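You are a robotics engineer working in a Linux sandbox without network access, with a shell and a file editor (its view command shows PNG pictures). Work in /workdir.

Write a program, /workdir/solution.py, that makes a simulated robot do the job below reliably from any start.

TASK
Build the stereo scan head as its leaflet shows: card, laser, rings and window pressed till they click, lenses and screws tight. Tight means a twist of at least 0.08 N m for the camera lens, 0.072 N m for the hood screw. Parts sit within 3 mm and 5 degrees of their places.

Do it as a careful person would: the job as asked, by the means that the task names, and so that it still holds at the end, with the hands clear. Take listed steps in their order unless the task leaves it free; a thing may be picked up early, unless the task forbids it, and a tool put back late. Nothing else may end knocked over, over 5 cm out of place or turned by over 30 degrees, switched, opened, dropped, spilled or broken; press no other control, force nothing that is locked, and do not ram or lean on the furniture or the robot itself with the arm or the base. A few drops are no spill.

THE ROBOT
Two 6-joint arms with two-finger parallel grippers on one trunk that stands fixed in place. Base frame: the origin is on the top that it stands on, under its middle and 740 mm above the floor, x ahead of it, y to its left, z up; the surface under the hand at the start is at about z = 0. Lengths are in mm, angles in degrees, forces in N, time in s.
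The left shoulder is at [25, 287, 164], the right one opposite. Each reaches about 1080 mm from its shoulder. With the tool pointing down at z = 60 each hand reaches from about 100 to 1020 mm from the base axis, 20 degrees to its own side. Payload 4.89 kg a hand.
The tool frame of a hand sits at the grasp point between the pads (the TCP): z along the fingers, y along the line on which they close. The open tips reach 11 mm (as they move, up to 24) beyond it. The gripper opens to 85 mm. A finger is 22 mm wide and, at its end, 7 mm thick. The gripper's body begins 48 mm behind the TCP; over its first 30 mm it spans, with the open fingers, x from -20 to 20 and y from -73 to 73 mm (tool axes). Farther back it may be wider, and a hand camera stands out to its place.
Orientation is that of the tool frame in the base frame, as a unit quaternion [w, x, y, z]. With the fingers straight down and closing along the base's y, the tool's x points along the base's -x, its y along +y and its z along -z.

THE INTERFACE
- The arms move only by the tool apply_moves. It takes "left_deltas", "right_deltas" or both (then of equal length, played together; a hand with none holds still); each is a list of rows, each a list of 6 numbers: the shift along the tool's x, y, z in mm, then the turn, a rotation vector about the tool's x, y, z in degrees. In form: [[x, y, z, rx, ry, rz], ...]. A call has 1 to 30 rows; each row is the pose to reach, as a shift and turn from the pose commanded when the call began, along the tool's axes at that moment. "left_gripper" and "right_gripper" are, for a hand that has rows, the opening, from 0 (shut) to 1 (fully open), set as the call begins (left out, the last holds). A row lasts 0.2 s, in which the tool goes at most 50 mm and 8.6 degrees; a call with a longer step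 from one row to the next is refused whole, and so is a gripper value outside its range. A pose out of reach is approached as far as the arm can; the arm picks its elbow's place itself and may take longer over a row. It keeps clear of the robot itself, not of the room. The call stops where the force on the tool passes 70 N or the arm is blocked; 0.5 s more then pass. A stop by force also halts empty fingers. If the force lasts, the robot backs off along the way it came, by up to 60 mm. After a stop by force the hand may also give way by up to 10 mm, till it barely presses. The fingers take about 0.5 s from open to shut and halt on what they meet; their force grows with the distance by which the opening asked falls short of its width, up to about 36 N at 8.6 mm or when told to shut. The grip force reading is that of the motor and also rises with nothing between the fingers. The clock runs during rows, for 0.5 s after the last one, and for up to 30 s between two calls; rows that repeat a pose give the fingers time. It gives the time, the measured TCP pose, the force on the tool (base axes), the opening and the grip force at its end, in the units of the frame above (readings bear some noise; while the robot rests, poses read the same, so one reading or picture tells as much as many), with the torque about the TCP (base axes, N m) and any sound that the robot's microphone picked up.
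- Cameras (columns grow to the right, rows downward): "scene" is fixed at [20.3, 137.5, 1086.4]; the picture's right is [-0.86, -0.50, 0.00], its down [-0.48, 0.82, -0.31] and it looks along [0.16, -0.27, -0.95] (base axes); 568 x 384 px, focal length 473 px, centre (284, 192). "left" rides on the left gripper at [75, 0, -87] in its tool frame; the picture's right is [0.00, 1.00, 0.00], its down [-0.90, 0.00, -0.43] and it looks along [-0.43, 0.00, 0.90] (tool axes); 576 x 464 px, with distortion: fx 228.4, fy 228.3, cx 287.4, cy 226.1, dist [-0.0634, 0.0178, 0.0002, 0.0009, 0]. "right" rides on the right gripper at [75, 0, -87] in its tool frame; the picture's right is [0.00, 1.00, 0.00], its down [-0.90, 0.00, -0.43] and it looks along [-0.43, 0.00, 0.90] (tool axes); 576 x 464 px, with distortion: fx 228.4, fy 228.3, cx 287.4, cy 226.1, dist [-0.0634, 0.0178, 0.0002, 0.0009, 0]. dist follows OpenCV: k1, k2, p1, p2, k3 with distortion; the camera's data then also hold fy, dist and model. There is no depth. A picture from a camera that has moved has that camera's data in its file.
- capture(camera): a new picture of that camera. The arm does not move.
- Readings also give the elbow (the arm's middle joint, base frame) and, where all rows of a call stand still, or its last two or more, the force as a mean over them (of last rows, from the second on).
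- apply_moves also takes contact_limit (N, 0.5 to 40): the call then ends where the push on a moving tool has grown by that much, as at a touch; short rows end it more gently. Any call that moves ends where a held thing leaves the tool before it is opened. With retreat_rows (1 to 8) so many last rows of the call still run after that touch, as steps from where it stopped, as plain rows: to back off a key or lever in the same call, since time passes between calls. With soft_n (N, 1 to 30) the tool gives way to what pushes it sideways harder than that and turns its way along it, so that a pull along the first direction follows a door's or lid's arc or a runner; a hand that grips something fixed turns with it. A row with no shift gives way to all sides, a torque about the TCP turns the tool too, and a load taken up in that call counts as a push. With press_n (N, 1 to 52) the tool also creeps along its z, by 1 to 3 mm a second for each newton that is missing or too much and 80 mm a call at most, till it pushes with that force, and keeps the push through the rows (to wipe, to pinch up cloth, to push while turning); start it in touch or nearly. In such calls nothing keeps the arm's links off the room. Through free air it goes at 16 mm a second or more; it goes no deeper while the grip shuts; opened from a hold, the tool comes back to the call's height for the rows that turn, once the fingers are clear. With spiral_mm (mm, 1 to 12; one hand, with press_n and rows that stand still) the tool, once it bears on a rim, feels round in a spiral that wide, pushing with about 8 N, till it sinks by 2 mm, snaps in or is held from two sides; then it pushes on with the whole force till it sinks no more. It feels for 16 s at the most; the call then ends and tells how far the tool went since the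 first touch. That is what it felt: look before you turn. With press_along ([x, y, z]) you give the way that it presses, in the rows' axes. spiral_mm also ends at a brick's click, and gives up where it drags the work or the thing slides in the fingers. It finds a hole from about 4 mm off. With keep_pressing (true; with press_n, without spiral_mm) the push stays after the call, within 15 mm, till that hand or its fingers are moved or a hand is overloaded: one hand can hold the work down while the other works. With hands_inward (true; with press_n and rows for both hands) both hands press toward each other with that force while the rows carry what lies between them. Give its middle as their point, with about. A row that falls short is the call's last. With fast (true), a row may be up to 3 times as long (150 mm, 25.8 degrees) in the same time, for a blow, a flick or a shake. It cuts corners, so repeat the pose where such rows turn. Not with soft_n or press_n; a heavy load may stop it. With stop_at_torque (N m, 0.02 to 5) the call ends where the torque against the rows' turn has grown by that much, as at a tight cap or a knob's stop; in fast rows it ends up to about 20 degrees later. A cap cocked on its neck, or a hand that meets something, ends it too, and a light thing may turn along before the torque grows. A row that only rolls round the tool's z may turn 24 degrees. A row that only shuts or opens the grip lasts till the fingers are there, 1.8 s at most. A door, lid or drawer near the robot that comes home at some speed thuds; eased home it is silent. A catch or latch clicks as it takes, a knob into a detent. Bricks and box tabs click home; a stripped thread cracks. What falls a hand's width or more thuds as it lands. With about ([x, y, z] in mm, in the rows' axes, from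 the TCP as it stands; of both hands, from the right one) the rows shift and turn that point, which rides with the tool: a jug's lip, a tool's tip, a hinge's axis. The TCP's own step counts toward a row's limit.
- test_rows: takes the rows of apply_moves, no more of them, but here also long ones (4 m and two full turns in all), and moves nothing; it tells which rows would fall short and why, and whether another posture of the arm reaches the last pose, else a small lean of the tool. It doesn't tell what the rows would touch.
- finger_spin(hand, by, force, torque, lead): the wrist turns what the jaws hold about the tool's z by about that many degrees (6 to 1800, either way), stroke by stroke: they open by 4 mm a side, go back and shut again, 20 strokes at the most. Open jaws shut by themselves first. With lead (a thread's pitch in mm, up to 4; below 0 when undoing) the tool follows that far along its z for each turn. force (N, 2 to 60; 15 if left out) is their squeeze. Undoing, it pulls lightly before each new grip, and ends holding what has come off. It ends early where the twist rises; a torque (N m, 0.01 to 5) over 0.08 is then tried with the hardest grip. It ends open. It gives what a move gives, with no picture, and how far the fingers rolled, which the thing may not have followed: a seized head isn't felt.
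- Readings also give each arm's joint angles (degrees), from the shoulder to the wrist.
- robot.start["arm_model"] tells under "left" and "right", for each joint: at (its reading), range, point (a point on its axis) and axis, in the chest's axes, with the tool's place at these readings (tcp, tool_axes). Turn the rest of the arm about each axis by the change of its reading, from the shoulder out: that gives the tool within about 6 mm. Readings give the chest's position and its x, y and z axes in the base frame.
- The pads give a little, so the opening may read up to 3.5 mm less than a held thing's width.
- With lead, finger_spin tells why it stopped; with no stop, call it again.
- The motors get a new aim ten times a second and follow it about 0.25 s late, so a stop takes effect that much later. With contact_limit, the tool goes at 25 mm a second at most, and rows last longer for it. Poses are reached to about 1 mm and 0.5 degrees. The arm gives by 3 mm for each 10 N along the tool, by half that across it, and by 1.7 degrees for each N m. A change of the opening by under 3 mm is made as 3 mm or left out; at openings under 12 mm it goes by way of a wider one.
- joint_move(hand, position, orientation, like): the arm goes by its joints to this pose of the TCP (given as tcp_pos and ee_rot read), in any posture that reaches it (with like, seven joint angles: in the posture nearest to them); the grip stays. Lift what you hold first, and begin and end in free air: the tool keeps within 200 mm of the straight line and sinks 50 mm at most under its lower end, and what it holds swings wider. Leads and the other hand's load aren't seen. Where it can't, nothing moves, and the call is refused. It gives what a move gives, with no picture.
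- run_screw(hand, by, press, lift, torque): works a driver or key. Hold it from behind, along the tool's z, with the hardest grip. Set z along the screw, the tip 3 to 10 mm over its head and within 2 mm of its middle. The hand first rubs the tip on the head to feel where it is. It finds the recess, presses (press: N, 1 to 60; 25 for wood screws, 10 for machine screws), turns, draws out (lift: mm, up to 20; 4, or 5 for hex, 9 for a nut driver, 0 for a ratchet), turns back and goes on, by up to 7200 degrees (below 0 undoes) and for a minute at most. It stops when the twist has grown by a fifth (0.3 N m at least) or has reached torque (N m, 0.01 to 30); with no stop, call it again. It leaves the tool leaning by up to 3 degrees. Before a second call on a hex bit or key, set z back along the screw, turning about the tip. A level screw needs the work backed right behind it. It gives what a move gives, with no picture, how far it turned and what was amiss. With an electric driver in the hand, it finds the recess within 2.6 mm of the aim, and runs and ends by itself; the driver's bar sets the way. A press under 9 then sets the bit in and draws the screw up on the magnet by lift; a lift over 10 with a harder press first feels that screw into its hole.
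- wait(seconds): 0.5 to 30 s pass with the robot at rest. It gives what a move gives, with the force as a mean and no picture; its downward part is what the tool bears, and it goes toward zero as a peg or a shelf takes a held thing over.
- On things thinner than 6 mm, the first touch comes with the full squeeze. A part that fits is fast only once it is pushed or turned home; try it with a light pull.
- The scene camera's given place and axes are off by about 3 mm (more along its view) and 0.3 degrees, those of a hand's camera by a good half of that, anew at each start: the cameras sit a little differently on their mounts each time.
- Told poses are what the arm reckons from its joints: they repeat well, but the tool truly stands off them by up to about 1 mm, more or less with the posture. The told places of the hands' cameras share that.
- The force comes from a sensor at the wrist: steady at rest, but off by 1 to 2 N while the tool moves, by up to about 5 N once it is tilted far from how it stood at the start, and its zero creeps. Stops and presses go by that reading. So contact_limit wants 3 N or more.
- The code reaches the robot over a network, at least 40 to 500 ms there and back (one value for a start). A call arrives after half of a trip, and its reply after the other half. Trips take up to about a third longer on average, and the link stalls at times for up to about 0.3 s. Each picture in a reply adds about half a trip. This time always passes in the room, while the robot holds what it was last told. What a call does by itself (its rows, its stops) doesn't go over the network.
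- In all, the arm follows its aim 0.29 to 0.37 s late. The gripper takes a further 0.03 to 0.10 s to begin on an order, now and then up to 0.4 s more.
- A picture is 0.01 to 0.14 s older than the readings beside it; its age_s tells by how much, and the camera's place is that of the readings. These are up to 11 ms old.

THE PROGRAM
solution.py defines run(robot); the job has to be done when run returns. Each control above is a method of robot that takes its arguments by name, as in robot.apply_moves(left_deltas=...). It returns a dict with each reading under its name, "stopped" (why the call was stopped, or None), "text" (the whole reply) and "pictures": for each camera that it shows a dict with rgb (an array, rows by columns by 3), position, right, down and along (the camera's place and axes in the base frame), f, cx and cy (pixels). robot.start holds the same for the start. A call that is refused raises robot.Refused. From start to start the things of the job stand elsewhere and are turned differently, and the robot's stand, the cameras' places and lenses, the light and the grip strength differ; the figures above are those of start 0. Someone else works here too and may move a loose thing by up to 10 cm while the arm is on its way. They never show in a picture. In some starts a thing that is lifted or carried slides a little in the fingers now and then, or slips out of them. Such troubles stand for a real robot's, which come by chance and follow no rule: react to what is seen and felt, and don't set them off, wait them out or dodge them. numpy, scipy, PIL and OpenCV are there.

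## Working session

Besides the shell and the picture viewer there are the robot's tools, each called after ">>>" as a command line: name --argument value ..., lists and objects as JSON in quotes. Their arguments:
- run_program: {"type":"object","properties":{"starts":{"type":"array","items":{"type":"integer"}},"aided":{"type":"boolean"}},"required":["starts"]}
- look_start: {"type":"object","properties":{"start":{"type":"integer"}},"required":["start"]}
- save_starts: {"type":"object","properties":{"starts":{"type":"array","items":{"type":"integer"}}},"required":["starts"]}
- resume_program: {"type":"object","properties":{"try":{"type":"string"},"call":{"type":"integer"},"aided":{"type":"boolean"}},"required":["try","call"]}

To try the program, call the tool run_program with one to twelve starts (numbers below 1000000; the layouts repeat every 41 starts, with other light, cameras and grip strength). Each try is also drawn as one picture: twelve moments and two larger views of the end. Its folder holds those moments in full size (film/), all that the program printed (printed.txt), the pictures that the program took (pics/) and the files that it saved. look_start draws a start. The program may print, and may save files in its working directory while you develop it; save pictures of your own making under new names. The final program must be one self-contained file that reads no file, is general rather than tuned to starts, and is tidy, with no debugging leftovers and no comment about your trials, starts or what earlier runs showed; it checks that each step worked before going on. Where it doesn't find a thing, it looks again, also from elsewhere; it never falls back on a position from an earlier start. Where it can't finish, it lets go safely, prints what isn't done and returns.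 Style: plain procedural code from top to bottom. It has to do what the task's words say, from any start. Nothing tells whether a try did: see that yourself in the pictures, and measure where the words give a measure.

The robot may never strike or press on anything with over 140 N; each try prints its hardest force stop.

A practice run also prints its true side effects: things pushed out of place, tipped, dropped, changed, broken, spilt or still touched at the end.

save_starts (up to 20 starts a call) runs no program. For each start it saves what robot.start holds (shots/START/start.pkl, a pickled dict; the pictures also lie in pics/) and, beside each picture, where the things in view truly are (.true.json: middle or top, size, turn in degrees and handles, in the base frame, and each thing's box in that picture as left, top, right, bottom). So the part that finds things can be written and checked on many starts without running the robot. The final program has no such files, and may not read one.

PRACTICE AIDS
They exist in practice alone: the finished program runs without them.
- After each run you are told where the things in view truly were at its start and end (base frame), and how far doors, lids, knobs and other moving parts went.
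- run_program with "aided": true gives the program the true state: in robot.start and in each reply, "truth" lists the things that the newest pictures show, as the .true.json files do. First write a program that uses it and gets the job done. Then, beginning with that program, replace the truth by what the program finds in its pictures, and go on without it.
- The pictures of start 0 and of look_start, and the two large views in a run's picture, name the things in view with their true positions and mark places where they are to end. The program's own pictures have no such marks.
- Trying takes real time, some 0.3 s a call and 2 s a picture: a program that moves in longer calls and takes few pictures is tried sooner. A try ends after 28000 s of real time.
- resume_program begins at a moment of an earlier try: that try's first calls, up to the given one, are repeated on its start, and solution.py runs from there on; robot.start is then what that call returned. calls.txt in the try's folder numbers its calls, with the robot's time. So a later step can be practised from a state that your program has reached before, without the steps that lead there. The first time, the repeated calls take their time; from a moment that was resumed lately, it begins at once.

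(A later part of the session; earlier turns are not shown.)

```bash
cd /workdir; wc -l src/*.py; cat src/h_grips.py
```

```text
     1 src/a0_note.py
   164 src/a_geometry.py
   177 src/b_parts.py
   182 src/c_vision.py
   365 src/d_motion.py
   370 src/e_finding.py
    58 src/f_clutter.py
   312 src/g_survey.py
   237 src/h_grips.py
   205 src/i_handling.py
   230 src/j_fitting.py
   122 src/k_job.py
  2423 total


# ---------------------------------------------------------------- choosing grips

# How a part is held for fitting: the height of the finger tips on it, its width between them, how far that
# lies off its middle, and the step between the headings of the hand that suit it.
GRIPS = {"chassis": (7, 50, 0, 180), "card": (17, 5.6, -2, 180), "sink": (16, 25, 0, 90), "laser": (20, 20, 0, 15),
         "module": (14, 28.6, 0, 90), "hood": (18, 58, 0, 180), "screw": (21, 9, 0, 15), "lens": (27, 27, 0, 15),
         "ring": (1.5, 52, 0, 15), "window": (3, 26, 0, 15)}
# How a lying part is held across its axis: where along it, its width there, and the tips' height over the bench.
SIDE_GRIPS = {"laser": (4, 20, 4), "lens": (10, 24.8, 5), "screw": (5, 4, 0), "sink": (8, 25, 4),
              "module": (8, 28.6, 4), "window": (7, 26, 4), "ring": (6, 52, 17)}
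# How the card is held when it lies flat: where (x, z), the fingers' line (from its x), the width and the awkwardness.
CARD_GRIPS = {"chips down": [*[(x, 18.7, 90, 37.4, 4 * (x == 0)) for x in (28, -28, 0)],
                             *[(0, z, 0, 79.5, 2) for z in (10, 27)]],
              "chips up": [(0, 11, 0, 25.8, 0), (0, 23.5, 90, 22, 8)]}
STANDING = ("sink", "module", "hood", "ring", "window")     # the parts that usually stand upright on the bench
STAND_OFF = 50.0


def height_of(kind):
    return max(solid["middle"][2] + solid["half"][2] for solid in MODELS[kind]["solids"])


def top_grip(kind, yaw, along=0.0):
    """The tool's pose, in the part's frame, that holds it for fitting."""
    tip, width, offset, _ = GRIPS[kind]
    return shift(along, offset, tip + tip_reach(width)) @ turn(z=yaw) @ turn(y=180)


def pinch(point, yaw, width, lean, bite):
    """A leaning tool pose whose lowest finger corners are bite below the point that they pinch."""
    slope, side = np.tan(np.radians(abs(lean))) + 1e-6, np.sign(lean)
    offset = (min(bite / slope, 22 * np.hypot(1, slope) - bite * slope) - bite * slope) / 2
    corner = fingers_down(point - bite * UP, yaw) @ shift(x=-side * offset) @ turn(y=lean)
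    return corner @ shift(side * 11, 0, -tip_reach(width))


def holds_on(kind, pose):
    """Where the fingers can pinch a thing that lies on the bench: point, heading, width, bite and awkwardness."""
    tip, width, offset, step = GRIPS[kind]
    length = height_of(kind)
    turns = [heading(pose[:3, 0]) + yaw for yaw in range(0, 360, step)]
    if pose[2, 2] > 0.9:
        bite = min(8.0, (length - tip) / 2)
        return [(carry(pose, (along, offset, tip + bite)), yaw, width, bite, abs(along) / 10)
                for along in ((0, -35, 35) if kind in ("hood", "chassis") else (0,)) for yaw in turns]
    if kind == "hood":
        rise, width = (9, width) if pose[2, 2] < -0.9 else (22, HOOD_TOP)
        return [(carry(pose, (along, 0, HOOD_TOP / 2)) + rise * UP, yaw, width, 8.0, abs(along) / 10)
                for along in (0, -35, 35) for yaw in turns]
    if kind == "card":
        face, depth, bite = ("chips down", 0.0, 3.8) if pose[2, 1] > 0 else ("chips up", -3.8, 2.0)
        return [(carry(pose, (x, depth, z)), yaw + line + 90, width, bite, awkward)
                for x, z, line, width, awkward in CARD_GRIPS[face] for yaw in turns]
    along, width, tip = SIDE_GRIPS[kind]
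    if pose[2, 2] < -0.9:
        return [(carry(pose, (0, 0, min(length / 2, 10))), yaw, width, 4.0, 0) for yaw in turns]
    point, middle, yaw = carry(pose, (0, 0, along)), carry(pose, (0, 0, length / 2)), heading(pose[:3, 2])
    return [hold for flip in (0, 180) for hold in ((point, yaw + flip, width, point[2] - tip, flip / 60),
                                                   (middle, yaw + flip + 90, length, middle[2] - min(tip, 2), 16))]


def bench_grips(thing):
    """The ways to take hold of a thing as it lies: the tool's pose, the width, and how awkward that is."""
    level = settled(thing["kind"], thing["pose"])
    holds, tilt = holds_on(thing["kind"], level), thing["pose"] @ inverse(level)
    slanting = itertools.product((-20, 20, -40, 40), holds[::3 if len(holds) > 12 else 1])
    best = 40 * (level[2, 2] < -0.9)     # the hands cannot meet head on, so what is upside down is taken aslant
    grips = [(pinch(point, yaw, width, lean, bite), width,
              awkward + (abs(lean) != best) * 3 + abs(abs(lean) - best) / 6)
             for lean, (point, yaw, width, bite, awkward) in [*[(0, hold) for hold in holds], *slanting]]
    if thing["kind"] == "screw" and abs(level[2, 2]) < 0.9:
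        head, yaw = carry(level, (0, 0, 24)), heading(level[:3, 2])
        grips[:0] = [(pinch(head, yaw + flip, 9, lean, head[2]), 9, 0) for flip, lean in ((0, 45), (180, -45))]
    return [(tilt @ pose, width, awkward + 8 * abs((tilt @ pose)[2, 1])) for pose, width, awkward in grips
            if lowest_tip(tilt @ pose, width) > -1.5]


def lowest_tip(pose, width):
    """The height of the lowest corner of the finger tips."""
    return (pose @ shift(z=tip_reach(width)))[2, 3] - abs(pose[2, 0]) * 11 - abs(pose[2, 1]) * (width / 2 + 7)


def comfort(hand, pose):
    """From 0 at a joint's limit to 1 where all joints are well inside their ranges."""
    posture = solve_arm(hand, pose)
    return ramp(np.minimum(posture - JOINT_LOW, JOINT_HIGH - posture).min(), 0, 20)


def overview(pose):
    """From -1 to 1: how much of the head the camera of a tool in this pose has before it."""
    return np.clip((head_pose()[:2, 3] - pose[:2, 3]) @ pose[:2, 0] / 60, -1, 1)


def fitting_poses(hand, kind, seat, grasp):
    """Merits and tool poses, the best first, in which the hand can set a part, held like this, into its seat."""
    options = []
    if grasp[2, 2] > (-0.7 if kind == "screw" else -0.9):
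        return options
    lowest = 14 if kind == "screw" else 1.5     # a screw drops the rest of the way
    for yaw in range(0, 360, MODELS[kind].get("period", 360) or 15):
        pose = head_pose() @ seat @ turn(z=yaw) @ inverse(grasp)
        free = room(hand, [shift(z=rise) @ pose for rise in (lowest, 25, STAND_OFF + 30)], GRIPS[kind][1] + 6)
        if free > 0.3:
            options.append((min(free, 8) + 3 * comfort(hand, shift(z=lowest) @ pose) + 2 * overview(pose), pose))
    return sorted(options, key=lambda option: -option[0])


def turning_room(hand, kind, seat):
    """How far the hand can roll either way round a threaded part in its seat, and its pose midway."""
    rolls, free = np.arange(-160, 161, 5), True
    started = [thing for thing in things if thing["state"] == "started"]
    for rise in (STAND_OFF + 30, 25, 1.5):
        postures = [solve_arm(hand, shift(z=rise) @ head_pose() @ seat @ top_grip(kind, yaw)) for yaw in (0, 180)]
        postures = np.array([np.r_[posture[:5], roll] for posture in postures if posture is not None for roll in rolls])
        if not len(postures):
            return 0, None
        free &= clearance(hand, postures[:len(rolls)], GRIPS[kind][1] + 11, None, started, None) > 0.3
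    halves = np.minimum(5 * ndimage.distance_transform_edt(np.r_[0, free, 0])[1:-1] - 5, 35 if kind == "screw" else 90)
    poses = shift(z=-rise) @ place_arm(hand, postures[:len(rolls)])[0]
    return max(zip(halves, poses), key=lambda option: option[0] + 3 * overview(option[1]))


def can_fit(hand, kind, seat):
    return any(fitting_poses(hand, kind, seat, inverse(top_grip(kind, yaw))) for yaw in (0, 90, 180, 270)
               if yaw % GRIPS[kind][3] == 0 and yaw < max(MODELS[kind].get("period", 360), 1))


def grasp_of(thing, pose):
    """The thing's pose in the frame of a tool that takes it at pose; a round thing counts as squarely held."""
    grasp = inverse(pose) @ thing["pose"]
    if MODELS[thing["kind"]].get("period") == 0 and grasp[2, 2] < -0.9:
        grasp = grasp @ turn(z=heading(grasp[1, :3]) - 90)
    return grasp


def misses_with(hand, grasp):
    """How often this hand has failed with about this grasp, either way round."""
    changes = [tried @ inverse(grasp) for side, tried in bench["misses"] if side == hand]
    return sum(np.abs(np.diag(change)).min() > 0.98 and np.linalg.norm(change[:3, 3]) < 10 for change in changes)


def ways_to_take(thing, seat=None):
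    """The free grips on a thing, the best first. Those that lead to its seat sooner count for more."""
    kind, ways, fits = thing["kind"], [], {}
    tilt, rise = off_rest(thing)
    able = {hand: seat is not None and tilt < 5 and can_fit(hand, kind, seat) for hand in HANDS}
    for hand, (pose, width, awkward) in itertools.product(HANDS, bench_grips(thing)):
        if solve_arm(hand, pose) is None or awkward > 5 and any(way["direct"] for way in ways):
            continue
        grasp = grasp_of(thing, pose)
        path = [pose @ shift(z=-back) for back in (3.5 * (rise > 1), 12, 25, STAND_OFF)]
        for margin in (16, 8):
            free = room(hand, path, min(width + margin, 85), skip=[thing])
            if free > 1.5:
                break
        if free <= 1.5:
            continue
        if rise > 1:
            free = min(free, room(hand, path[:1], width, skip=[thing]))
        merit = min(free, 8) + margin / 2 - awkward + 3 * comfort(hand, pose) - 14 * misses_with(hand, grasp)
        merit -= np.abs(solve_arm(hand, pose) - joints(hand)).max() / 90
        key = (hand, *np.round(grasp[:3].ravel(), 1) + 0.0)
        if able[hand] and (grasp[2, 2] < -0.99 or awkward == 0) and key not in fits:
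            fits[key] = fitting_poses(hand, kind, seat, grasp)
        passable = (able[OTHER[hand]] or able[hand] and kind in STANDING) and thing["pose"][2, 2] < 0.9 and awkward < 4
        merit += 30 + fits[key][0][0] if fits.get(key) else 15 * passable
        ways.append({"merit": merit, "hand": hand, "pose": pose, "width": width, "opening": min(width + margin, 85),
                     "direct": bool(fits.get(key)), "ready": bool(fits.get(key)) or passable})
    return sorted(ways, key=lambda way: -way["merit"])


def rough_ways(thing):
    """Slanting, off-centre grips that get a thing out of a tight spot, the best first."""
    dice, level, ways = np.random.default_rng(0), settled(thing["kind"], thing["pose"]), []
    holds, tilt = holds_on(thing["kind"], level), thing["pose"] @ inverse(level)
    swivel = 0 if thing["kind"] in ("chassis", "hood", "card") else 35
    for hand in HANDS * 400:
        point, yaw, width, bite, _ = holds[dice.integers(len(holds))]
        skew, lean, aside = dice.uniform(-1, 1, 3) * (swivel, 45, 8)
        pose = tilt @ pinch(carry(shift(*point) @ turn(z=yaw + skew), (aside, 0, 0)), yaw + skew, width, lean, bite)
        wide = min(width / np.cos(np.radians(skew)) + 22 * np.tan(np.radians(abs(skew))) + 8, 85)
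        if lowest_tip(pose, width) > -3 and room(hand, [pose @ shift(z=-STAND_OFF)], wide) > 3:
            free = room(hand, [pose @ shift(z=-back) for back in (0, 12, 25)], wide, skip=[thing])
            swung = tilt @ shift(*point) @ turn(z=skew) @ shift(*-point) @ level
            merit = 2 * min(free, 5) - abs(skew) / 12 - abs(lean) / 15 - abs(aside) / 3
            merit -= 14 * misses_with(hand, grasp_of(thing, pose))
            if free > -4:
                ways.append({"merit": merit, "hand": hand, "pose": pose, "width": width, "opening": wide,
                             "swung": swung})
    return sorted(ways, key=lambda way: -way["merit"])


def free_spots(near):
    """Points on the middle of the bench, those with most room round them and nearest to a point first."""
    spots = np.mgrid[160:501:20, -600:-19:20, 0:1].reshape(3, -1).T + (0.0, bench["tape"], 0.0)
    free = np.minimum(clutter_distance(spots + 8 * UP), distance_from(screens_of(standing()), spots + 8 * UP))
    merit = np.minimum(free, 60) - np.linalg.norm(spots[:, :2] - near[:2], axis=1) / 12
    return spots[np.argsort(-merit)]


def meeting(giver, seat):
    """Poses in which the giver shows its load and the other hand takes it for fitting, or None."""
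    thing, taker = held[giver], OTHER[giver]
    kind, side, best = thing["kind"], 1 if taker == "left" else -1, (-np.inf, None)
    width, mine = GRIPS[kind][1] + 14, gripper_balls(thing["width"] + 12)
    grips = []
    for yaw, along in itertools.product(range(0, 360, max(GRIPS[kind][3], 90)), (-48, 48) if kind == "hood" else (0,)):
        yaw += heading(thing["grasp"][1, :3]) * (GRIPS[kind][3] < 90)
        grip = shift(z=7 * (kind == "card")) @ top_grip(kind, yaw, along)
        theirs = gripper_balls(width)
        apart = gaps(carry(thing["grasp"] @ grip, theirs[:, :3]), theirs[:, 3], mine[:, :3], mine[:, 3])
        crossed = abs((thing["grasp"] @ grip)[1, 1]) < 0.5      # crossed fingers would skew a screw
        if apart > 1.5 and (kind == "hood" or crossed != (kind == "screw")):
            if kind in STANDING or fitting_poses(taker, kind, seat, inverse(grip)):
                grips.append(grip)
    for spot, height in itertools.product(free_spots(MIDDLE + (0, 80, 0))[:40:8], (100, 140, 190)):
        for swing, rise, spin, grip in itertools.product((0, -30, 30, -60, 60), (45, 20, 0), range(0, 360, 45), grips):
            part = shift(*spot + height * UP) @ turn(z=side * 90 + swing) @ turn(y=90 - rise) @ turn(z=spin)
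            shown, taking = part @ inverse(thing["grasp"]), part @ grip
            shown_back, taking_back = shown @ shift(z=-STAND_OFF), taking @ shift(z=-STAND_OFF)
            postures = [*map(solve_arm, (giver, taker) * 2, (shown, taking, shown_back, taking_back))]
            if any(posture is None for posture in postures):
                continue
            merit = 10 * min(comfort(giver, shown), comfort(taker, taking)) - 6 * max(shown[2, 2], taking[2, 2])
            merit -= (np.abs(postures[0] - joints(giver)).max() + abs(postures[1][5])) / 90
            merit += 4 * side * (shown[1, 2] - taking[1, 2])        # each wrist stays on its own side
            if merit > best[0] and room(giver, [shown, shown_back], thing["width"] + 12, thing) > 18:
                arms = [arm_balls(hand, posture, 40) for hand, posture in zip((giver, taker), postures)]
                apart = min(gaps(one[0][:, :one[2]], one[1][:one[2]], two[0][0], two[1])[0]
                            for one, two in (arms, arms[::-1]))
                if apart > 30 and room(taker, [taking, taking_back], width) > 18:
                    best = (merit, (shown, grip))
        if best[1]:
            break
    return best[1]
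```

```bash
cd /workdir; cat src/a0_note.py src/a_geometry.py src/b_parts.py
```

```text
def note(*a): pass
import itertools
import re

import cv2
import numpy as np
from scipy import ndimage
from scipy.spatial.transform import Rotation

HANDS = ("left", "right")
OTHER = {"left": "right", "right": "left"}
UP = np.array([0.0, 0.0, 1.0])


class Trouble(Exception):
    """A step did not work out."""


# ---------------------------------------------------------------- frames (4 x 4, mm and degrees)

def frame(position=(0, 0, 0), axes=np.eye(3)):
    result = np.eye(4)
    result[:3, :3] = axes
    result[:3, 3] = position
    return result


def shift(x=0.0, y=0.0, z=0.0):
    return frame((x, y, z))


def turn(x=0.0, y=0.0, z=0.0):
    return frame(axes=cv2.Rodrigues(np.radians([x, y, z]))[0])


def twist(six):
    return shift(*six[:3]) @ turn(*six[3:])


def untwist(pose):
    return np.r_[pose[:3, 3], Rotation.from_matrix(pose[:3, :3]).as_rotvec(degrees=True)]


def inverse(pose):
    return frame(-pose[:3, :3].T @ pose[:3, 3], pose[:3, :3].T)


def carry(pose, points):
    return np.asarray(points, float) @ pose[:3, :3].T + pose[:3, 3]


def unit(vector):
    return vector / np.maximum(np.linalg.norm(vector, axis=-1, keepdims=True), 1e-9)


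def heading(vector):
    return np.degrees(np.arctan2(vector[1], vector[0]))


def angle_between(a, b):
    return np.degrees(np.arccos(np.clip(unit(a) @ unit(b), -1, 1)))


def fingers_down(position, yaw):
    """Tool pose that points straight down; the hand camera looks along the heading yaw."""
    return shift(*position) @ turn(z=yaw) @ turn(y=180)


# ---------------------------------------------------------------- shapes

def block(length, width, z0, z1, colour=None, x=0.0, y=0.0, corner=0.5, edged=True):
    """A box standing on the part's x-y plane; edged tells whether its edges show clearly."""
    return {"middle": np.array([x, y, (z0 + z1) / 2]), "half": np.array([length, width, z1 - z0]) / 2,
            "corner": corner, "round": False, "colour": colour, "edged": edged}


def drum(diameter, z0, z1, colour=None, x=0.0, y=0.0, edged=True):
    return dict(block(diameter, diameter, z0, z1, colour, x, y, diameter / 2, edged), round=True)


def distance_to(solid, points):
    """Distance of points (in the solid's part frame) from the solid; below zero inside it."""
    offset = np.abs(points - solid["middle"])
    if solid["round"]:
        offset = np.stack([np.hypot(offset[..., 0], offset[..., 1]), offset[..., 2]], -1) - solid["half"][1:]
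    else:
        offset = offset - solid["half"]
    return np.linalg.norm(np.maximum(offset, 0), axis=-1) + np.minimum(offset.max(-1), 0)


def ray_span(solid, eye, points, shrink=0.15):
    """Where the rays from eye (0) through points (1) enter and leave the solid."""
    start, way, half = eye - solid["middle"], points - eye, solid["half"] - shrink
    way = np.where(np.abs(way) < 1e-9, 1e-9, way)
    a, b = (-half - start) / way, (half - start) / way
    enter, leave = np.minimum(a, b).max(1), np.maximum(a, b).min(1)
    if solid["round"]:
        square = (way[:, :2] ** 2).sum(1)
        nearest = -(way[:, :2] @ start[:2]) / square
        depth = nearest ** 2 - (start[:2] @ start[:2] - half[0] ** 2) / square
        root = np.sqrt(np.maximum(depth, 0))
        enter, leave = np.maximum(enter, nearest - root), np.minimum(leave, nearest + root)
    return enter, leave


def perimeter(solid, spacing):
    """Points round the solid's cross-section, with their outward normals."""
    corner = solid["corner"]
    core = solid["half"][:2] - corner
    count = max(int(np.ceil(corner * np.pi / 2 / spacing)), 3) if solid["round"] else 0
    points, normals = [], []
    for quarter, signs in enumerate([(1, 1), (-1, 1), (-1, -1), (1, -1)]):
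        for angle in (quarter + (np.arange(count) + 0.5) / max(count, 1)) * np.pi / 2:
            normals.append([np.cos(angle), np.sin(angle)])
            points.append(corner * np.array(normals[-1]))
        if not solid["round"]:
            normal = np.round([np.cos((quarter + 1) * np.pi / 2), np.sin((quarter + 1) * np.pi / 2)])
            first = core * signs + corner * normal
            last = 2 * (first @ normal) * normal - first
            steps = max(int(np.linalg.norm(last - first) / spacing), 1)
            for share in (np.arange(steps) + 1) / (steps + 1):
                normals.append(normal)
                points.append(first + share * (last - first))
    return np.array(points) + solid["middle"][:2], np.array(normals)


def outline(solid, eye, spacing):
    """Points on the solid's contour as seen from eye, with tangents and outward normals."""
    z0, z1 = solid["middle"][2] - solid["half"][2], solid["middle"][2] + solid["half"][2]
    flat, side = perimeter(solid, spacing)
    side = np.c_[side, np.zeros(len(side))]
    facing = ((eye[:2] - flat) * side[:, :2]).sum(1) > 0
    points, tangents, normals = [], [], []
    for z, cap in ((z0, -UP), (z1, UP)):
        on = facing != ((eye[2] - z) * cap[2] > 0)
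        points.append(np.c_[flat[on], np.full(on.sum(), z)])
        tangents.append(np.cross(UP, side[on]))
        normals.append(side[on] + cap)
    core = solid["half"][:2] - solid["corner"]
    pivots = solid["middle"][:2] + core * np.array([(1, 1), (-1, 1), (-1, -1), (1, -1)])
    ways = pivots - eye[:2]
    reach = np.linalg.norm(ways, axis=1)
    if facing.any() and reach.min() > solid["corner"]:
        ahead = unit(solid["middle"][:2] - eye[:2])
        angles = np.arctan2(ahead[0] * ways[:, 1] - ahead[1] * ways[:, 0], ways @ ahead)
        steps = max(int((z1 - z0) / spacing), 1)
        heights = z0 + (z1 - z0) * (np.arange(steps) + 1) / (steps + 1)
        for sign in (1, -1):
            graze = sign * angles + np.arcsin(solid["corner"] / reach)
            angle = np.arctan2(ahead[1], ahead[0]) + sign * (graze.max() + np.pi / 2)
            normal = np.array([np.cos(angle), np.sin(angle), 0])
            foot = pivots[graze.argmax()] + solid["corner"] * normal[:2]
            points.append(np.c_[np.tile(foot, (steps, 1)), heights])
            tangents.append(np.tile(UP, (steps, 1)))
            normals.append(np.tile(normal, (steps, 1)))
    return np.vstack(points), np.vstack(tangents), np.vstack(normals)


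def rim(solid, eye, spacing):
    """The edge of the solid's top face (a pocket's mouth, a print), where it faces the eye."""
    z = solid["middle"][2] + solid["half"][2]
    flat, side = perimeter(solid, spacing)
    points, side = np.c_[flat, np.full(len(flat), z)], np.c_[side, np.zeros(len(side))]
    on = unit(eye - points)[:, 2] * np.sign(solid["half"][2]) > 0.25
    return points[on], np.cross(UP, side[on]), side[on]


# ---------------------------------------------------------------- the gripper

def tip_reach(opening):
    """How far the finger tips stand beyond the TCP at this opening."""
    return np.sqrt(57.5 ** 2 - (opening / 2 - 5.7) ** 2) - 33.0


def gripper_solids(opening):
    tip, half = tip_reach(opening), opening / 2
    solids = [block(40, 80, -80, -46)]
    for side in (1, -1):
        solids += [block(22, 8, tip - 38, tip, y=side * (half + 4)),
                   block(22, 14, tip - 38, tip - 5, y=side * (half + 7)),
                   block(36, 34 + 0.3 * half, -80, tip - 40, y=side * (0.85 * half + 14))]
    return solids


def gripper_balls(opening):
    """The hand as balls (x, y, z, radius) in its tool frame."""
    tip, half = tip_reach(opening), opening / 2
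    knuckle = np.array([58.0, -62 - 0.27 * opening])
    joint = np.array([half + 20, tip - 48])
    balls = [(0, 0, -150, 40), (0, 0, -122, 40), (0, 0, -72, 26), (0, 24, -82, 24), (0, -24, -82, 24),
             (80, 0, -99, 21), (55, 0, -112, 12), (-45, 0, -112, 21), (-45, 0, -94, 21)]
    for side in (1, -1):
        for x in (-7.5, 0, 7.5):
            balls.append((x, side * (half + 3.7), tip - 3.7, 3.7))
        for x, back in itertools.product((-4.5, 4.5), (12, 22, 32)):
            balls.append((x, side * (half + 7.2), tip - back, 7.2))
        for x in (-8, 8):
            balls += [(x, side * (half + 8), tip - 47, 11), (x, side * (half / 2 + 10), tip / 2 - 58, 11)]
        for share in (0, 0.5, 1):
            y, z = joint + share * (knuckle - joint)
            balls.append((0, side * y, z, 12))
    return np.array(balls, float)


# ---------------------------------------------------------------- the things of the job
# A part's frame has its origin under its middle, and z up as it sits in the finished head.

DECK, LEDGE, HOOD_TOP, BOSS_TOP = 14.0, 6.0, 43.3, 49.2
ROOF = LEDGE + HOOD_TOP
CAMERA_X, SCREW_X, SINK_AT, LASER_AT, SLOT_Y = 68.0, 104.0, (-22.0, -8.0), (20.0, -4.0), 19.3


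def lying(height, middle, tilt=90.0, spin=0.0):
    return shift(z=height) @ turn(y=tilt) @ turn(z=spin) @ shift(z=-middle)


def toppled(height):
    return shift(z=height) @ turn(x=180)


# solids: the body; marks: holes and prints on top faces or, upended, on undersides; rests: the ways it may
# lie on the bench, the usual one first; key: a colour blob that gives it away (colour, height, radius), or a
# pair of such blobs (and their distance); count: how many the job has.
MODELS = {
    "chassis": {
        "solids": [block(234, 58, 0, LEDGE, "grey", corner=5), block(224, 50, LEDGE, DECK, "grey", edged=False),
                   *[drum(10.5, DECK, 46, "yellow", side * SCREW_X) for side in (1, -1)]],
        "marks": [*[block(29.8, 29.8, 0, DECK, "shade", side * CAMERA_X) for side in (1, -1)],
                  block(25.8, 25.8, 0, DECK, "shade", *SINK_AT), drum(20.8, 0, DECK, "shade", *LASER_AT),
                  block(80.8, 2.3, 0, DECK, "shade", 0, SLOT_Y),
                  *[drum(5, 0, 46, "shade", side * SCREW_X) for side in (1, -1)]],
        "rests": [shift()], "key": ("yellow", 34, 5, 2 * SCREW_X), "body": "grey", "count": 1, "views": (6,),
        "by edges": 0.85},
    "hood": {
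        "solids": [block(234, 58, 0, HOOD_TOP, "light", corner=2),
                   drum(19.5, HOOD_TOP, BOSS_TOP, None, *LASER_AT, edged=False),
                   *[drum(35, HOOD_TOP, BOSS_TOP, None, side * CAMERA_X, edged=False) for side in (1, -1)]],
        "marks": [*[block(1.9, 24, 0, HOOD_TOP, "shade", -34 + 4.8 * i, -8, 0.1) for i in range(6)],
                  *[drum(5.4, 0, HOOD_TOP, "shade", side * SCREW_X) for side in (1, -1)],
                  *[drum(29.2, 0, BOSS_TOP, "hole", side * CAMERA_X) for side in (1, -1)],
                  drum(14.6, 0, BOSS_TOP, "hole", *LASER_AT),
                  block(229, 53, HOOD_TOP, 0, "shade"), block(229, 53, HOOD_TOP, 0, "metal", edged=False)],
        "rests": [shift(), *[shift(z=29) @ turn(x=roll) @ shift(z=-HOOD_TOP / 2) for roll in (90, -90)],
                  toppled(BOSS_TOP)],
        "key": ("hole", 46, 11, 2 * CAMERA_X), "body": None, "count": 1, "views": (6,), "patches": 1.25},
    "holder": {
        "solids": [block(110, 90, 0, 16, "slate", corner=7)],
        "marks": [drum(5.4, 0, 16, "shade", side * 28, 22.4) for side in (1, -1)],
        "rests": [shift()], "key": ("slate", 14, 36), "body": "slate", "count": 1, "period": 180},
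    "card": {
        "solids": [block(79.5, 1.6, 0, 37.4, "green", corner=0.1), block(25.8, 4, 12.5, 34.5, "metal", 0, -2.8),
                   block(75, 1.8, 1.2, 7.2, "yellow", corner=0.1, edged=False),
                   *[block(13, 1.4, 15.5, 26.5, "shade", side * 28, -1.5, 0.1) for side in (1, -1)]],
        "rests": [shift(z=4), lying(0.8, 18.7, spin=-90), lying(4.8, 18.7, spin=90)],
        "key": ("green", 5, 28), "body": "green", "count": 1, "sure": 0.45, "views": (6, 170)},
    "sink": {
        "solids": [block(25, 25, 0, 34.2, "copper", corner=0.2)],
        "rests": [shift(), lying(12.5, 17), lying(12.5, 17, spin=90), toppled(34.2)],
        "key": ("copper", 14, 12), "body": "copper", "count": 1, "period": 180},
    "laser": {
        "solids": [drum(19.8, 0, 22, "blue"), drum(20.2, 22, 30, "yellow"), drum(19.8, 30, 38, "blue"),
                   drum(12.2, 38, 41.8, None, edged=False)],
        "rests": [lying(10, 19), shift(), toppled(41.8)],
        "key": ("blue", 10, 13), "body": "blue", "count": 1, "period": 0},
    "module": {
        "solids": [block(28.6, 28.6, 0, 30.5, "red", corner=2), drum(25.3, 30.5, 35.5, "steel")],
        "marks": [drum(17.6, 0, 35.5, "shade")],
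        "rests": [shift(), lying(14.3, 15), toppled(35.5)], "key": ("red", 14, 14), "body": "red",
        "count": 2, "period": 90, "shaded below": 5},
    "screw": {
        "solids": [drum(5, 0, 22, "steel"), drum(9, 22, 26, "steel")],
        "rests": [lying(3.6, 15, 83.8), shift(), toppled(26)],
        "key": ("steel", 3.5, 6), "body": "steel", "count": 2, "period": 0, "on bare bench": 0.8},
    "lens": {
        "solids": [drum(16, 0, 5.5, "metal", edged=False), drum(23.5, 5.5, 23.6, "dark"),
                   drum(25.4, 19.3, 21.6, "metal"), drum(27.2, 23.6, 41, "dark")],
        "rests": [lying(13.2, 23, 87), shift(), toppled(41)],
        "key": ("dark", 13, 13), "body": "dark", "count": 2, "period": 0},
    "ring": {
        "solids": [drum(52, 0, 11.8, "dark")],
        "marks": [drum(35.5, 0, 11.8, "open"), drum(35.5, 11.8, 0, "open")],
        "rests": [shift(), toppled(11.8), lying(26, 5.9)],
        "key": ("dark", 8, 26), "body": "dark", "count": 2, "period": 0},
    "window": {
        "solids": [drum(26, 0, 15.4, "blue")],
        "marks": [drum(18, 0, 15.4, "shade"), drum(21, 15.4, 0, "shade")],
        "rests": [shift(), lying(13, 7.7), toppled(15.4)],
        "key": ("blue", 9, 12), "body": "blue", "count": 1, "period": 0},
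    "driver": {
        "solids": [drum(16, 0, 105, edged=False),       # the shaft, with a margin in which no screw is looked for
                   drum(25, 105, 128, "copper"), drum(31, 128, 188, "dark"), drum(31, 188, 200, "copper")],
        "rests": [lying(14.5, 155, 86)], "key": ("copper", 14, 10, 78), "body": "dark", "count": 1},
}


def circle(radius, z):
    angles = np.linspace(0, 2 * np.pi, 30)
    return np.c_[radius * np.cos(angles), radius * np.sin(angles), np.full(30, z)]


# Where the edges alone do not tell a thing's way up: lines on it along which its tone varies (fins, lamps),
# each with the normal of its face, and by how much the tone may vary on a plain face.
PATTERNS = {"sink": ([*[(np.linspace((-9, y, 34), (9, y, 34), 11), UP) for y in (-5, 5)],
                      *[(np.linspace((-9, 12.5 * side, z), (9, 12.5 * side, z), 11), (0, side, 0))
                        for side in (1, -1) for z in (20, 27)]], 0.1),
            "ring": ([(circle(22, 11.8), UP)], 0.35)}


def middle_of(model):
    """The middle of the thing's main body, on its own z axis."""
    return UP * np.average([solid["middle"][2] for solid in model["solids"]],
                           weights=[solid["half"].prod() for solid in model["solids"]])


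def settled(kind, pose):
    """Of the poses in which such a thing can lie on the bare bench, the nearest to this one."""
    model = MODELS[kind]
    rests = [rest @ turn(z=spin) for rest in model["rests"] for spin in range(0, 360, model.get("period", 360) or 5)]
    rest = max(rests, key=lambda rest: rest[2, :3] @ pose[2, :3])
    swing = pose[:3, :3] @ rest[:3, :3].T
    level = turn(z=heading((swing[0, 0] + swing[1, 1], swing[1, 0] - swing[0, 1]))) @ rest
    return shift(*(carry(pose, middle_of(model)) - carry(level, middle_of(model)))[:2]) @ level


def off_rest(thing):
    """By how much a thing is tilted (degrees) and raised (mm) from the nearest way of lying on the bench."""
    level, middle = settled(thing["kind"], thing["pose"]), middle_of(MODELS[thing["kind"]])
    return np.array([angle_between(level[2, :3], thing["pose"][2, :3]), carry(thing["pose"] - level, middle)[2]])


def balls_of(model):
    """A carried thing as balls (x, y, z, radius) in its own frame."""
    balls = []
    for solid in model["solids"]:
        radius = min(solid["half"].min(), 8.0) if not solid["round"] else min(solid["half"].min(), 14.0)
        room = solid["half"] - radius
        spots = [np.linspace(-r, r, int(np.ceil(2 * r / max(2 * radius, 14))) + 1) for r in room]
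        for spot in itertools.product(*spots):
            across = np.hypot(spot[0], spot[1])
            scale = min(1.0, room[0] / across) if solid["round"] and across else 1.0
            balls.append([*(solid["middle"] + np.array(spot) * (scale, scale, 1)), radius])
    return np.array(balls)
```

```bash
cd /workdir; cat src/i_handling.py src/k_job.py
```

```text
# ---------------------------------------------------------------- taking things and putting them down

def look_closely(thing, shot):
    """Correct a loose thing's pose from a close picture. Tells whether it is there.

    Where it has been doubted before and then seen again from other sides, a faint likeness is enough.
    """
    kind, pose = thing["kind"], thing["pose"]
    model, others = MODELS[kind], standing(thing)
    middle, guesses, trust = carry(pose, middle_of(model)), [pose], 0.12
    if "holder" in thing:
        found = cards_in_holder([shot]) if look_closely(thing["holder"], shot) else [{"score": 0}]
        trust = 0.02
    elif off_rest(thing).max() > 1:
        found = [judge(model, pose, [shot], screens_of(others), tipping=0.2, amid=True)]
    else:
        if kind in ("chassis", "hood", "holder"):
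            guesses = [pose @ shift(x=along) @ turn(z=flip) for along in (0, -5, 5) for flip in (0, 180)]
        elif abs(pose[2, 2]) < 0.9:
            guesses.append(shift(*middle) @ turn(z=180) @ shift(*-middle) @ pose)
        found = [judge(model, guess, [shot], screens_of(others), amid="stray" in thing) for guess in guesses]
        if kind not in ("chassis", "hood", "holder"):
            rest = min(model["rests"], key=lambda rest: np.linalg.norm(rest[2, :3] - pose[2, :3]))
            found += sightings(kind, [shot], zone_round(middle, 45), [rest], others)
            trust = 0.08 if "stray" in thing or kind == "screw" else 0.02
    best = max(found, key=lambda sighting: sighting["score"] + trust * (sighting is found[0]))
    note("close", kind, np.array([sighting["score"] for sighting in found]), best.get("alike"), untwist(inverse(pose) @ best.get("pose", pose)))
    if best["score"] < model.get("sure", 0.6) - 0.1:
        return found[0]["score"] > 0.27 and mirages_at(thing) > 0
    locate(thing, best["pose"], [shot])
    return True


def shut_on(robot, hand, width, leeway=2.0):
    """Close the fingers. Tells whether they met something of that width."""
    set_grip(robot, hand, 0)
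    if opening(hand) > width + 2:
        play(robot, hand, [aim[hand]] * 2)
    return max(0.95 * width - leeway, 2) < opening(hand) < width + leeway


def release(robot, hand, margin):
    """Open the fingers by a margin. Returns the thing they held, with its last pose."""
    thing = held[hand]
    thing.update(pose=pose_of(thing), state="loose")
    held[hand] = None
    set_grip(robot, hand, opening(hand) + margin)
    return thing


def approach(robot, thing, seat):
    """Bring a hand over a thing and look at it. Returns the way to take it, or None if it isn't there."""
    for attempt in range(4):
        ways = ways_to_take(thing, seat) or rough_ways(thing)
        if not ways:
            raise Trouble(f"there is no room to take the {thing['kind']}")
        way = ways[0]
        if attempt:
            near = [other for other in ways
                    if other["hand"] == hand and other["merit"] > way["merit"] - 6 * attempt ** 3
                    and np.abs(untwist(inverse(hover) @ other["pose"]) - (0, 0, STAND_OFF, 0, 0, 0)).max() < 9]
            if near:
                return near[0]
        hand, hover = way["hand"], way["pose"] @ shift(z=-STAND_OFF)
        note("way", thing["kind"], hand, way["merit"], way.get("direct", "rough"), way["opening"], angle_between(hover[:3, 2], -UP))
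        set_grip(robot, hand, way["opening"])
        try:
            travel(robot, hand, hover)
        except Trouble:
            bench["misses"].append((hand, grasp_of(thing, way["pose"])))
            raise
        if not look_closely(thing, snap(robot, hand)):
            return None
    raise Trouble(f"the {thing['kind']} does not keep still")


def pinch_up(robot, hand, way):
    """Shut the fingers on a thing; where they ride up on a thin one, open and shut them again."""
    level = tool(hand)[2, 3]
    for allowed in (0.25, 0.25, 0.55):
        if not shut_on(robot, hand, way["width"], 6 if "swung" in way else 2):
            return False
        note("rose", tool(hand)[2, 3] - level)
        if way["width"] > 10 or tool(hand)[2, 3] < level + allowed:
            return True
        set_grip(robot, hand, way["width"] + 7)
        glide(robot, hand, shift(z=level - aim[hand][2, 3]) @ aim[hand], 20)
    return False


def take(robot, thing, way):
    """Lower the hand over a thing, grip it and lift it. After a rough grip it has to be put down and taken afresh."""
    hand, pose, (tilt, rise) = way["hand"], way["pose"], off_rest(thing)
    # Beside a flat thing the tips feel for the ground.
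    flat = thing["kind"] in ("screw", "card") and abs(thing["pose"][2, 2]) < 0.5 and tilt < 5
    rough = "swung" in way or tilt >= 5 or rise > 1 and not flat
    if abs(opening(hand) - way["opening"]) > 3:
        set_grip(robot, hand, way["opening"])
    glide(robot, hand, pose @ shift(z=-STAND_OFF + 8))
    glide(robot, hand, pose @ shift(z=-8), 40, contact_limit=5)
    if np.linalg.norm(tool(hand)[:3, 3] - pose[:3, 3]) < 10:
        over = shift(z=3) @ pose
        play(robot, hand, [*straight(aim[hand], over, 20), over,
                           *straight(over, shift(z=-4 if flat else -0.3) @ pose, 7)], contact_limit=3)
    sweep = tip_reach(way["width"]) - tip_reach(way["opening"])     # the tips advance as they shut
    if flat and sweep > 1:
        glide(robot, hand, shift(z=sweep) @ aim[hand], 20)
    short = tool(hand)[2, 3] - pose[2, 3]
    note("short", short, untwist(inverse(pose) @ tool(hand)))
    if short > 2.5 or not pinch_up(robot, hand, way):
        set_grip(robot, hand, way["opening"])
        glide(robot, hand, pose @ shift(z=-STAND_OFF), 60)
        bench["misses"].append((hand, grasp_of(thing, pose)))
        if mirages_at(thing):
            mistrust(thing)
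        raise Trouble(f"the {hand} hand missed the {thing['kind']}")
    reached = shift(z=-short * flat) @ tool(hand)
    thing.update(pose=way.get("swung", thing["pose"]), misfit=rough or thing.get("misfit"))
    thing.update(grasp=grasp_of(thing, pose @ shift(*(inverse(pose) @ reached)[:3, 3] * (1, 0, 1))),
                 ground=settled(thing["kind"], pose @ grasp_of(thing, pose)), state="held", width=opening(hand))
    for key in ("holder", "stray"):
        thing.pop(key, None)
    held[hand] = thing
    glide(robot, hand, shift(z=4) @ pose @ shift(z=-STAND_OFF), 60)


def fetch(robot, thing, seat=None):
    """Pick a loose thing up, or else find out where it has gone."""
    if thing.get("astray") or thing.get("glimpsed"):
        seek(robot, thing)
    elif (way := approach(robot, thing, seat)) is not None:
        take(robot, thing, way)
    else:
        try:
            seek(robot, thing)
        finally:
            mistrust(thing)


def lay_down(robot, hand, pose):
    """Set the thing in this hand down on the bench, at pose."""
    thing = held[hand]
    goal = pose @ inverse(thing["grasp"])
    travel(robot, hand, shift(z=STAND_OFF + 5) @ goal)
    glide(robot, hand, shift(z=14) @ goal, 60, contact_limit=5)
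    glide(robot, hand, shift(z=-2) @ goal, 12, contact_limit=3)
    release(robot, hand, 14)
    thing.update(pose=pose, misfit=False)
    bench["upset"].add(thing["kind"])
    glide(robot, hand, aim[hand] @ shift(z=-STAND_OFF), 60)


def places_for(hand, swings):
    """Free poses on the bench for the thing in this hand, lying as it last did; the nearest first."""
    thing = held[hand]
    middle = carry(thing["ground"], middle_of(MODELS[thing["kind"]])) * (1, 1, 0)
    for spot, swing in itertools.product(free_spots(middle)[:160], swings):
        pose = shift(*spot) @ turn(z=swing) @ shift(*-middle) @ thing["ground"]
        goal = pose @ inverse(thing["grasp"])
        if room(hand, [goal, goal @ shift(z=-STAND_OFF), shift(z=STAND_OFF) @ goal], thing["width"] + 14) > 4:
            balls = balls_of(MODELS[thing["kind"]])
            points = carry(pose, balls[:, :3])
            free = np.minimum(clutter_distance(points), distance_from(screens_of(standing()), points))
            if (free - balls[:, 3]).min() > 10:
                yield pose


def put_aside(robot, hand, suits=lambda pose: True):
    """Put the thing in this hand down, if possible in a pose that suits."""
    places = places_for(hand, (0, -30, 30, -60, 60, -90, 90, 180))
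    first = next(places, None)
    if first is None:
        raise Trouble(f"there is no free place for the {held[hand]['kind']}")
    lay_down(robot, hand, next(filter(suits, itertools.chain([first], itertools.islice(places, 120))), first))


def hand_over(robot, giver, shown, grip):
    """Pass the thing to the other hand, which takes it by its top. One that had toppled is then stood up for a look."""
    thing, taker = held[giver], OTHER[giver]
    width = GRIPS[thing["kind"]][1]
    set_grip(robot, taker, width + 14)
    thing["misfit"] = True
    waiting = {giver: shown, taker: shown @ thing["grasp"] @ grip @ shift(z=-STAND_OFF)}
    for first in (giver, taker):
        travel(robot, first, waiting[first])
        if go_to(robot, OTHER[first], solve_arm(OTHER[first], waiting[OTHER[first]])):
            break
    else:
        raise Trouble("the hands find no way to meet")
    pose = pose_of(thing) @ grip
    glide(robot, taker, pose @ shift(z=-22), 80)
    glide(robot, taker, pose, 25, contact_limit=5)
    note("handover", untwist(inverse(pose) @ tool(taker)))
    if np.linalg.norm(tool(taker)[:3, 3] - pose[:3, 3]) > 2.5 or not shut_on(robot, taker, width):
        set_grip(robot, taker, width + 14)
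        glide(robot, taker, pose @ shift(z=-STAND_OFF), 80)
        raise Trouble(f"the {taker} hand missed the {thing['kind']}")
    lag = (inverse(tool(taker)) @ pose_of(thing) @ grip)[:3, 3] * (1, 0, 1)
    release(robot, giver, 12)
    held[taker] = thing
    thing.update(state="held", width=opening(taker), ground=shift(*pose[:2, 3]), misfit=thing["kind"] in STANDING,
                 grasp=shift(*lag) @ grasp_of(dict(thing, pose=inverse(grip)), shift()))
    glide(robot, giver, aim[giver] @ shift(z=-STAND_OFF), 60)


# ---------------------------------------------------------------- the job

# The leaflet's steps after the chassis: each part and its seat, in the chassis's frame.
STEPS = [("card", shift(0, SLOT_Y, LEDGE)), ("sink", shift(*SINK_AT, LEDGE)), ("laser", shift(*LASER_AT, LEDGE)),
         *[("module", shift(side * CAMERA_X, 0, LEDGE)) for side in (1, -1)], ("hood", shift(z=LEDGE)),
         *[("screw", shift(side * SCREW_X, 0, ROOF - 22)) for side in (1, -1)],
         *[("lens", shift(side * CAMERA_X, 0, 37.5)) for side in (1, -1)],
         *[("ring", shift(side * CAMERA_X, 0, ROOF)) for side in (1, -1)], ("window", shift(*LASER_AT, ROOF))]


def within_reach(pose):
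    """Whether each step could be done by some hand, were the chassis at this pose."""
    kept = things[:]
    things[:] = [thing for thing in standing() if thing["kind"] != "chassis"]
    things.append({"kind": "chassis", "state": "fitted", "rank": 0, "pose": pose})
    for rank, (kind, seat) in enumerate(STEPS, 1):
        things[:] = [thing for thing in things if thing["kind"] != kind or thing["state"] != "loose"]
        able = any(can_fit(hand, kind, seat) for hand in HANDS)
        able = able and (kind not in TWIST or max(turning_room(hand, kind, seat)[0] for hand in HANDS) >= 25)
        things.append({"kind": kind, "state": "fitted", "rank": rank, "pose": pose @ seat})
        if not able:
            break
    things[:] = kept
    return able


def set_up_chassis(robot):
    """Do the next thing that leaves the chassis standing where the head can be built on it."""
    hand = next((hand for hand in HANDS if held[hand] is not None), None)
    if hand is not None:
        held[hand]["moved"] = True
        put_aside(robot, hand, within_reach)
    elif not loose("chassis"):
        take_stock(robot)
    else:
        chassis = loose("chassis")[0]
        doubtful = chassis.get("astray") or chassis.get("glimpsed")
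        if doubtful or not look_closely(chassis, look_round(robot, chassis["pose"][:3, 3], 1)[0]):
            seek(robot, chassis)
        elif off_rest(chassis).max() < 1 and (chassis.get("moved") or within_reach(chassis["pose"])
                                              or not ways_to_take(chassis)):
            add_to_head(chassis, shift())
        else:
            fetch(robot, chassis)


def advance(robot, kind, seat):
    """Do the next thing that brings a part of this kind into its seat."""
    hand = next((hand for hand in HANDS if held[hand] is not None), None)
    thing = held.get(hand) or next((thing for thing in things if thing["state"] == "started"), None)
    if thing is None and not loose(kind):
        bench["upset"].add(kind)
        take_stock(robot)
    elif thing is None:
        merits = [max([way["merit"] for way in ways_to_take(thing, seat)], default=-99)
                  + 199 * any(map(thing.get, ("misfit", "astray", "glimpsed"))) for thing in loose(kind)]
        fetch(robot, loose(kind)[int(np.argmax(merits))], seat)
    elif hand is None:
        tighten(robot, thing, seat)
    elif not thing.get("misfit") and fitting_poses(hand, kind, seat, thing["grasp"]):
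        fit_part(robot, hand, seat)
    elif not thing.get("misfit") and (poses := meeting(hand, seat)):
        hand_over(robot, hand, *poses)
    else:
        if not thing.get("misfit"):
            bench["misses"].append((hand, thing["grasp"]))
        put_aside(robot, hand, lambda pose: any(
            way["ready"] for way in ways_to_take(dict(thing, pose=pose, state="loose"), seat)))


def do_step(robot, kind, seat):
    """Work at one step till it is done, recovering from what goes wrong on the way. Tells whether it is."""
    done, troubles, bench["misses"] = len(fitted()), 0, []
    for _ in range(36):
        try:
            if troubles >= 3 and not any(held.values()):
                troubles = 0
                take_stock(robot)
            elif kind == "chassis":
                set_up_chassis(robot)
            else:
                advance(robot, kind, seat)
        except (Trouble, robot.Refused) as trouble:
            troubles += 1
            print(f"{trouble}; trying again")
            note("TROUBLE", trouble)
        if len(fitted()) > done:
            return True
    return False


def start_up(robot):
    """Raise both hands over the leaflets."""
    take_in(robot.start)
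    for hand in HANDS:
        aim[hand] = tool(hand)
        glide(robot, hand, shift(z=max(345 - aim[hand][2, 3], 1)) @ aim[hand])


def clear_hands(robot):
    """Put down whatever is still held and take both hands out of the way."""
    for hand in HANDS:
        try:
            if held[hand] is not None:
                put_aside(robot, hand)
            park(robot, hand)
        except (Trouble, robot.Refused) as trouble:
            print(trouble)


def run(robot):
    start_up(robot)
    if not find_bench(robot):
        print("nothing is done: the work area is not to be seen")
        return
    steps = [("chassis", shift()), *STEPS]
    while steps and do_step(robot, *steps[0]):
        print(f"{steps.pop(0)[0]}: done")
    clear_hands(robot)
    print("not done: " + ", ".join(kind for kind, _ in steps) if steps else "The scan head is built.")
```

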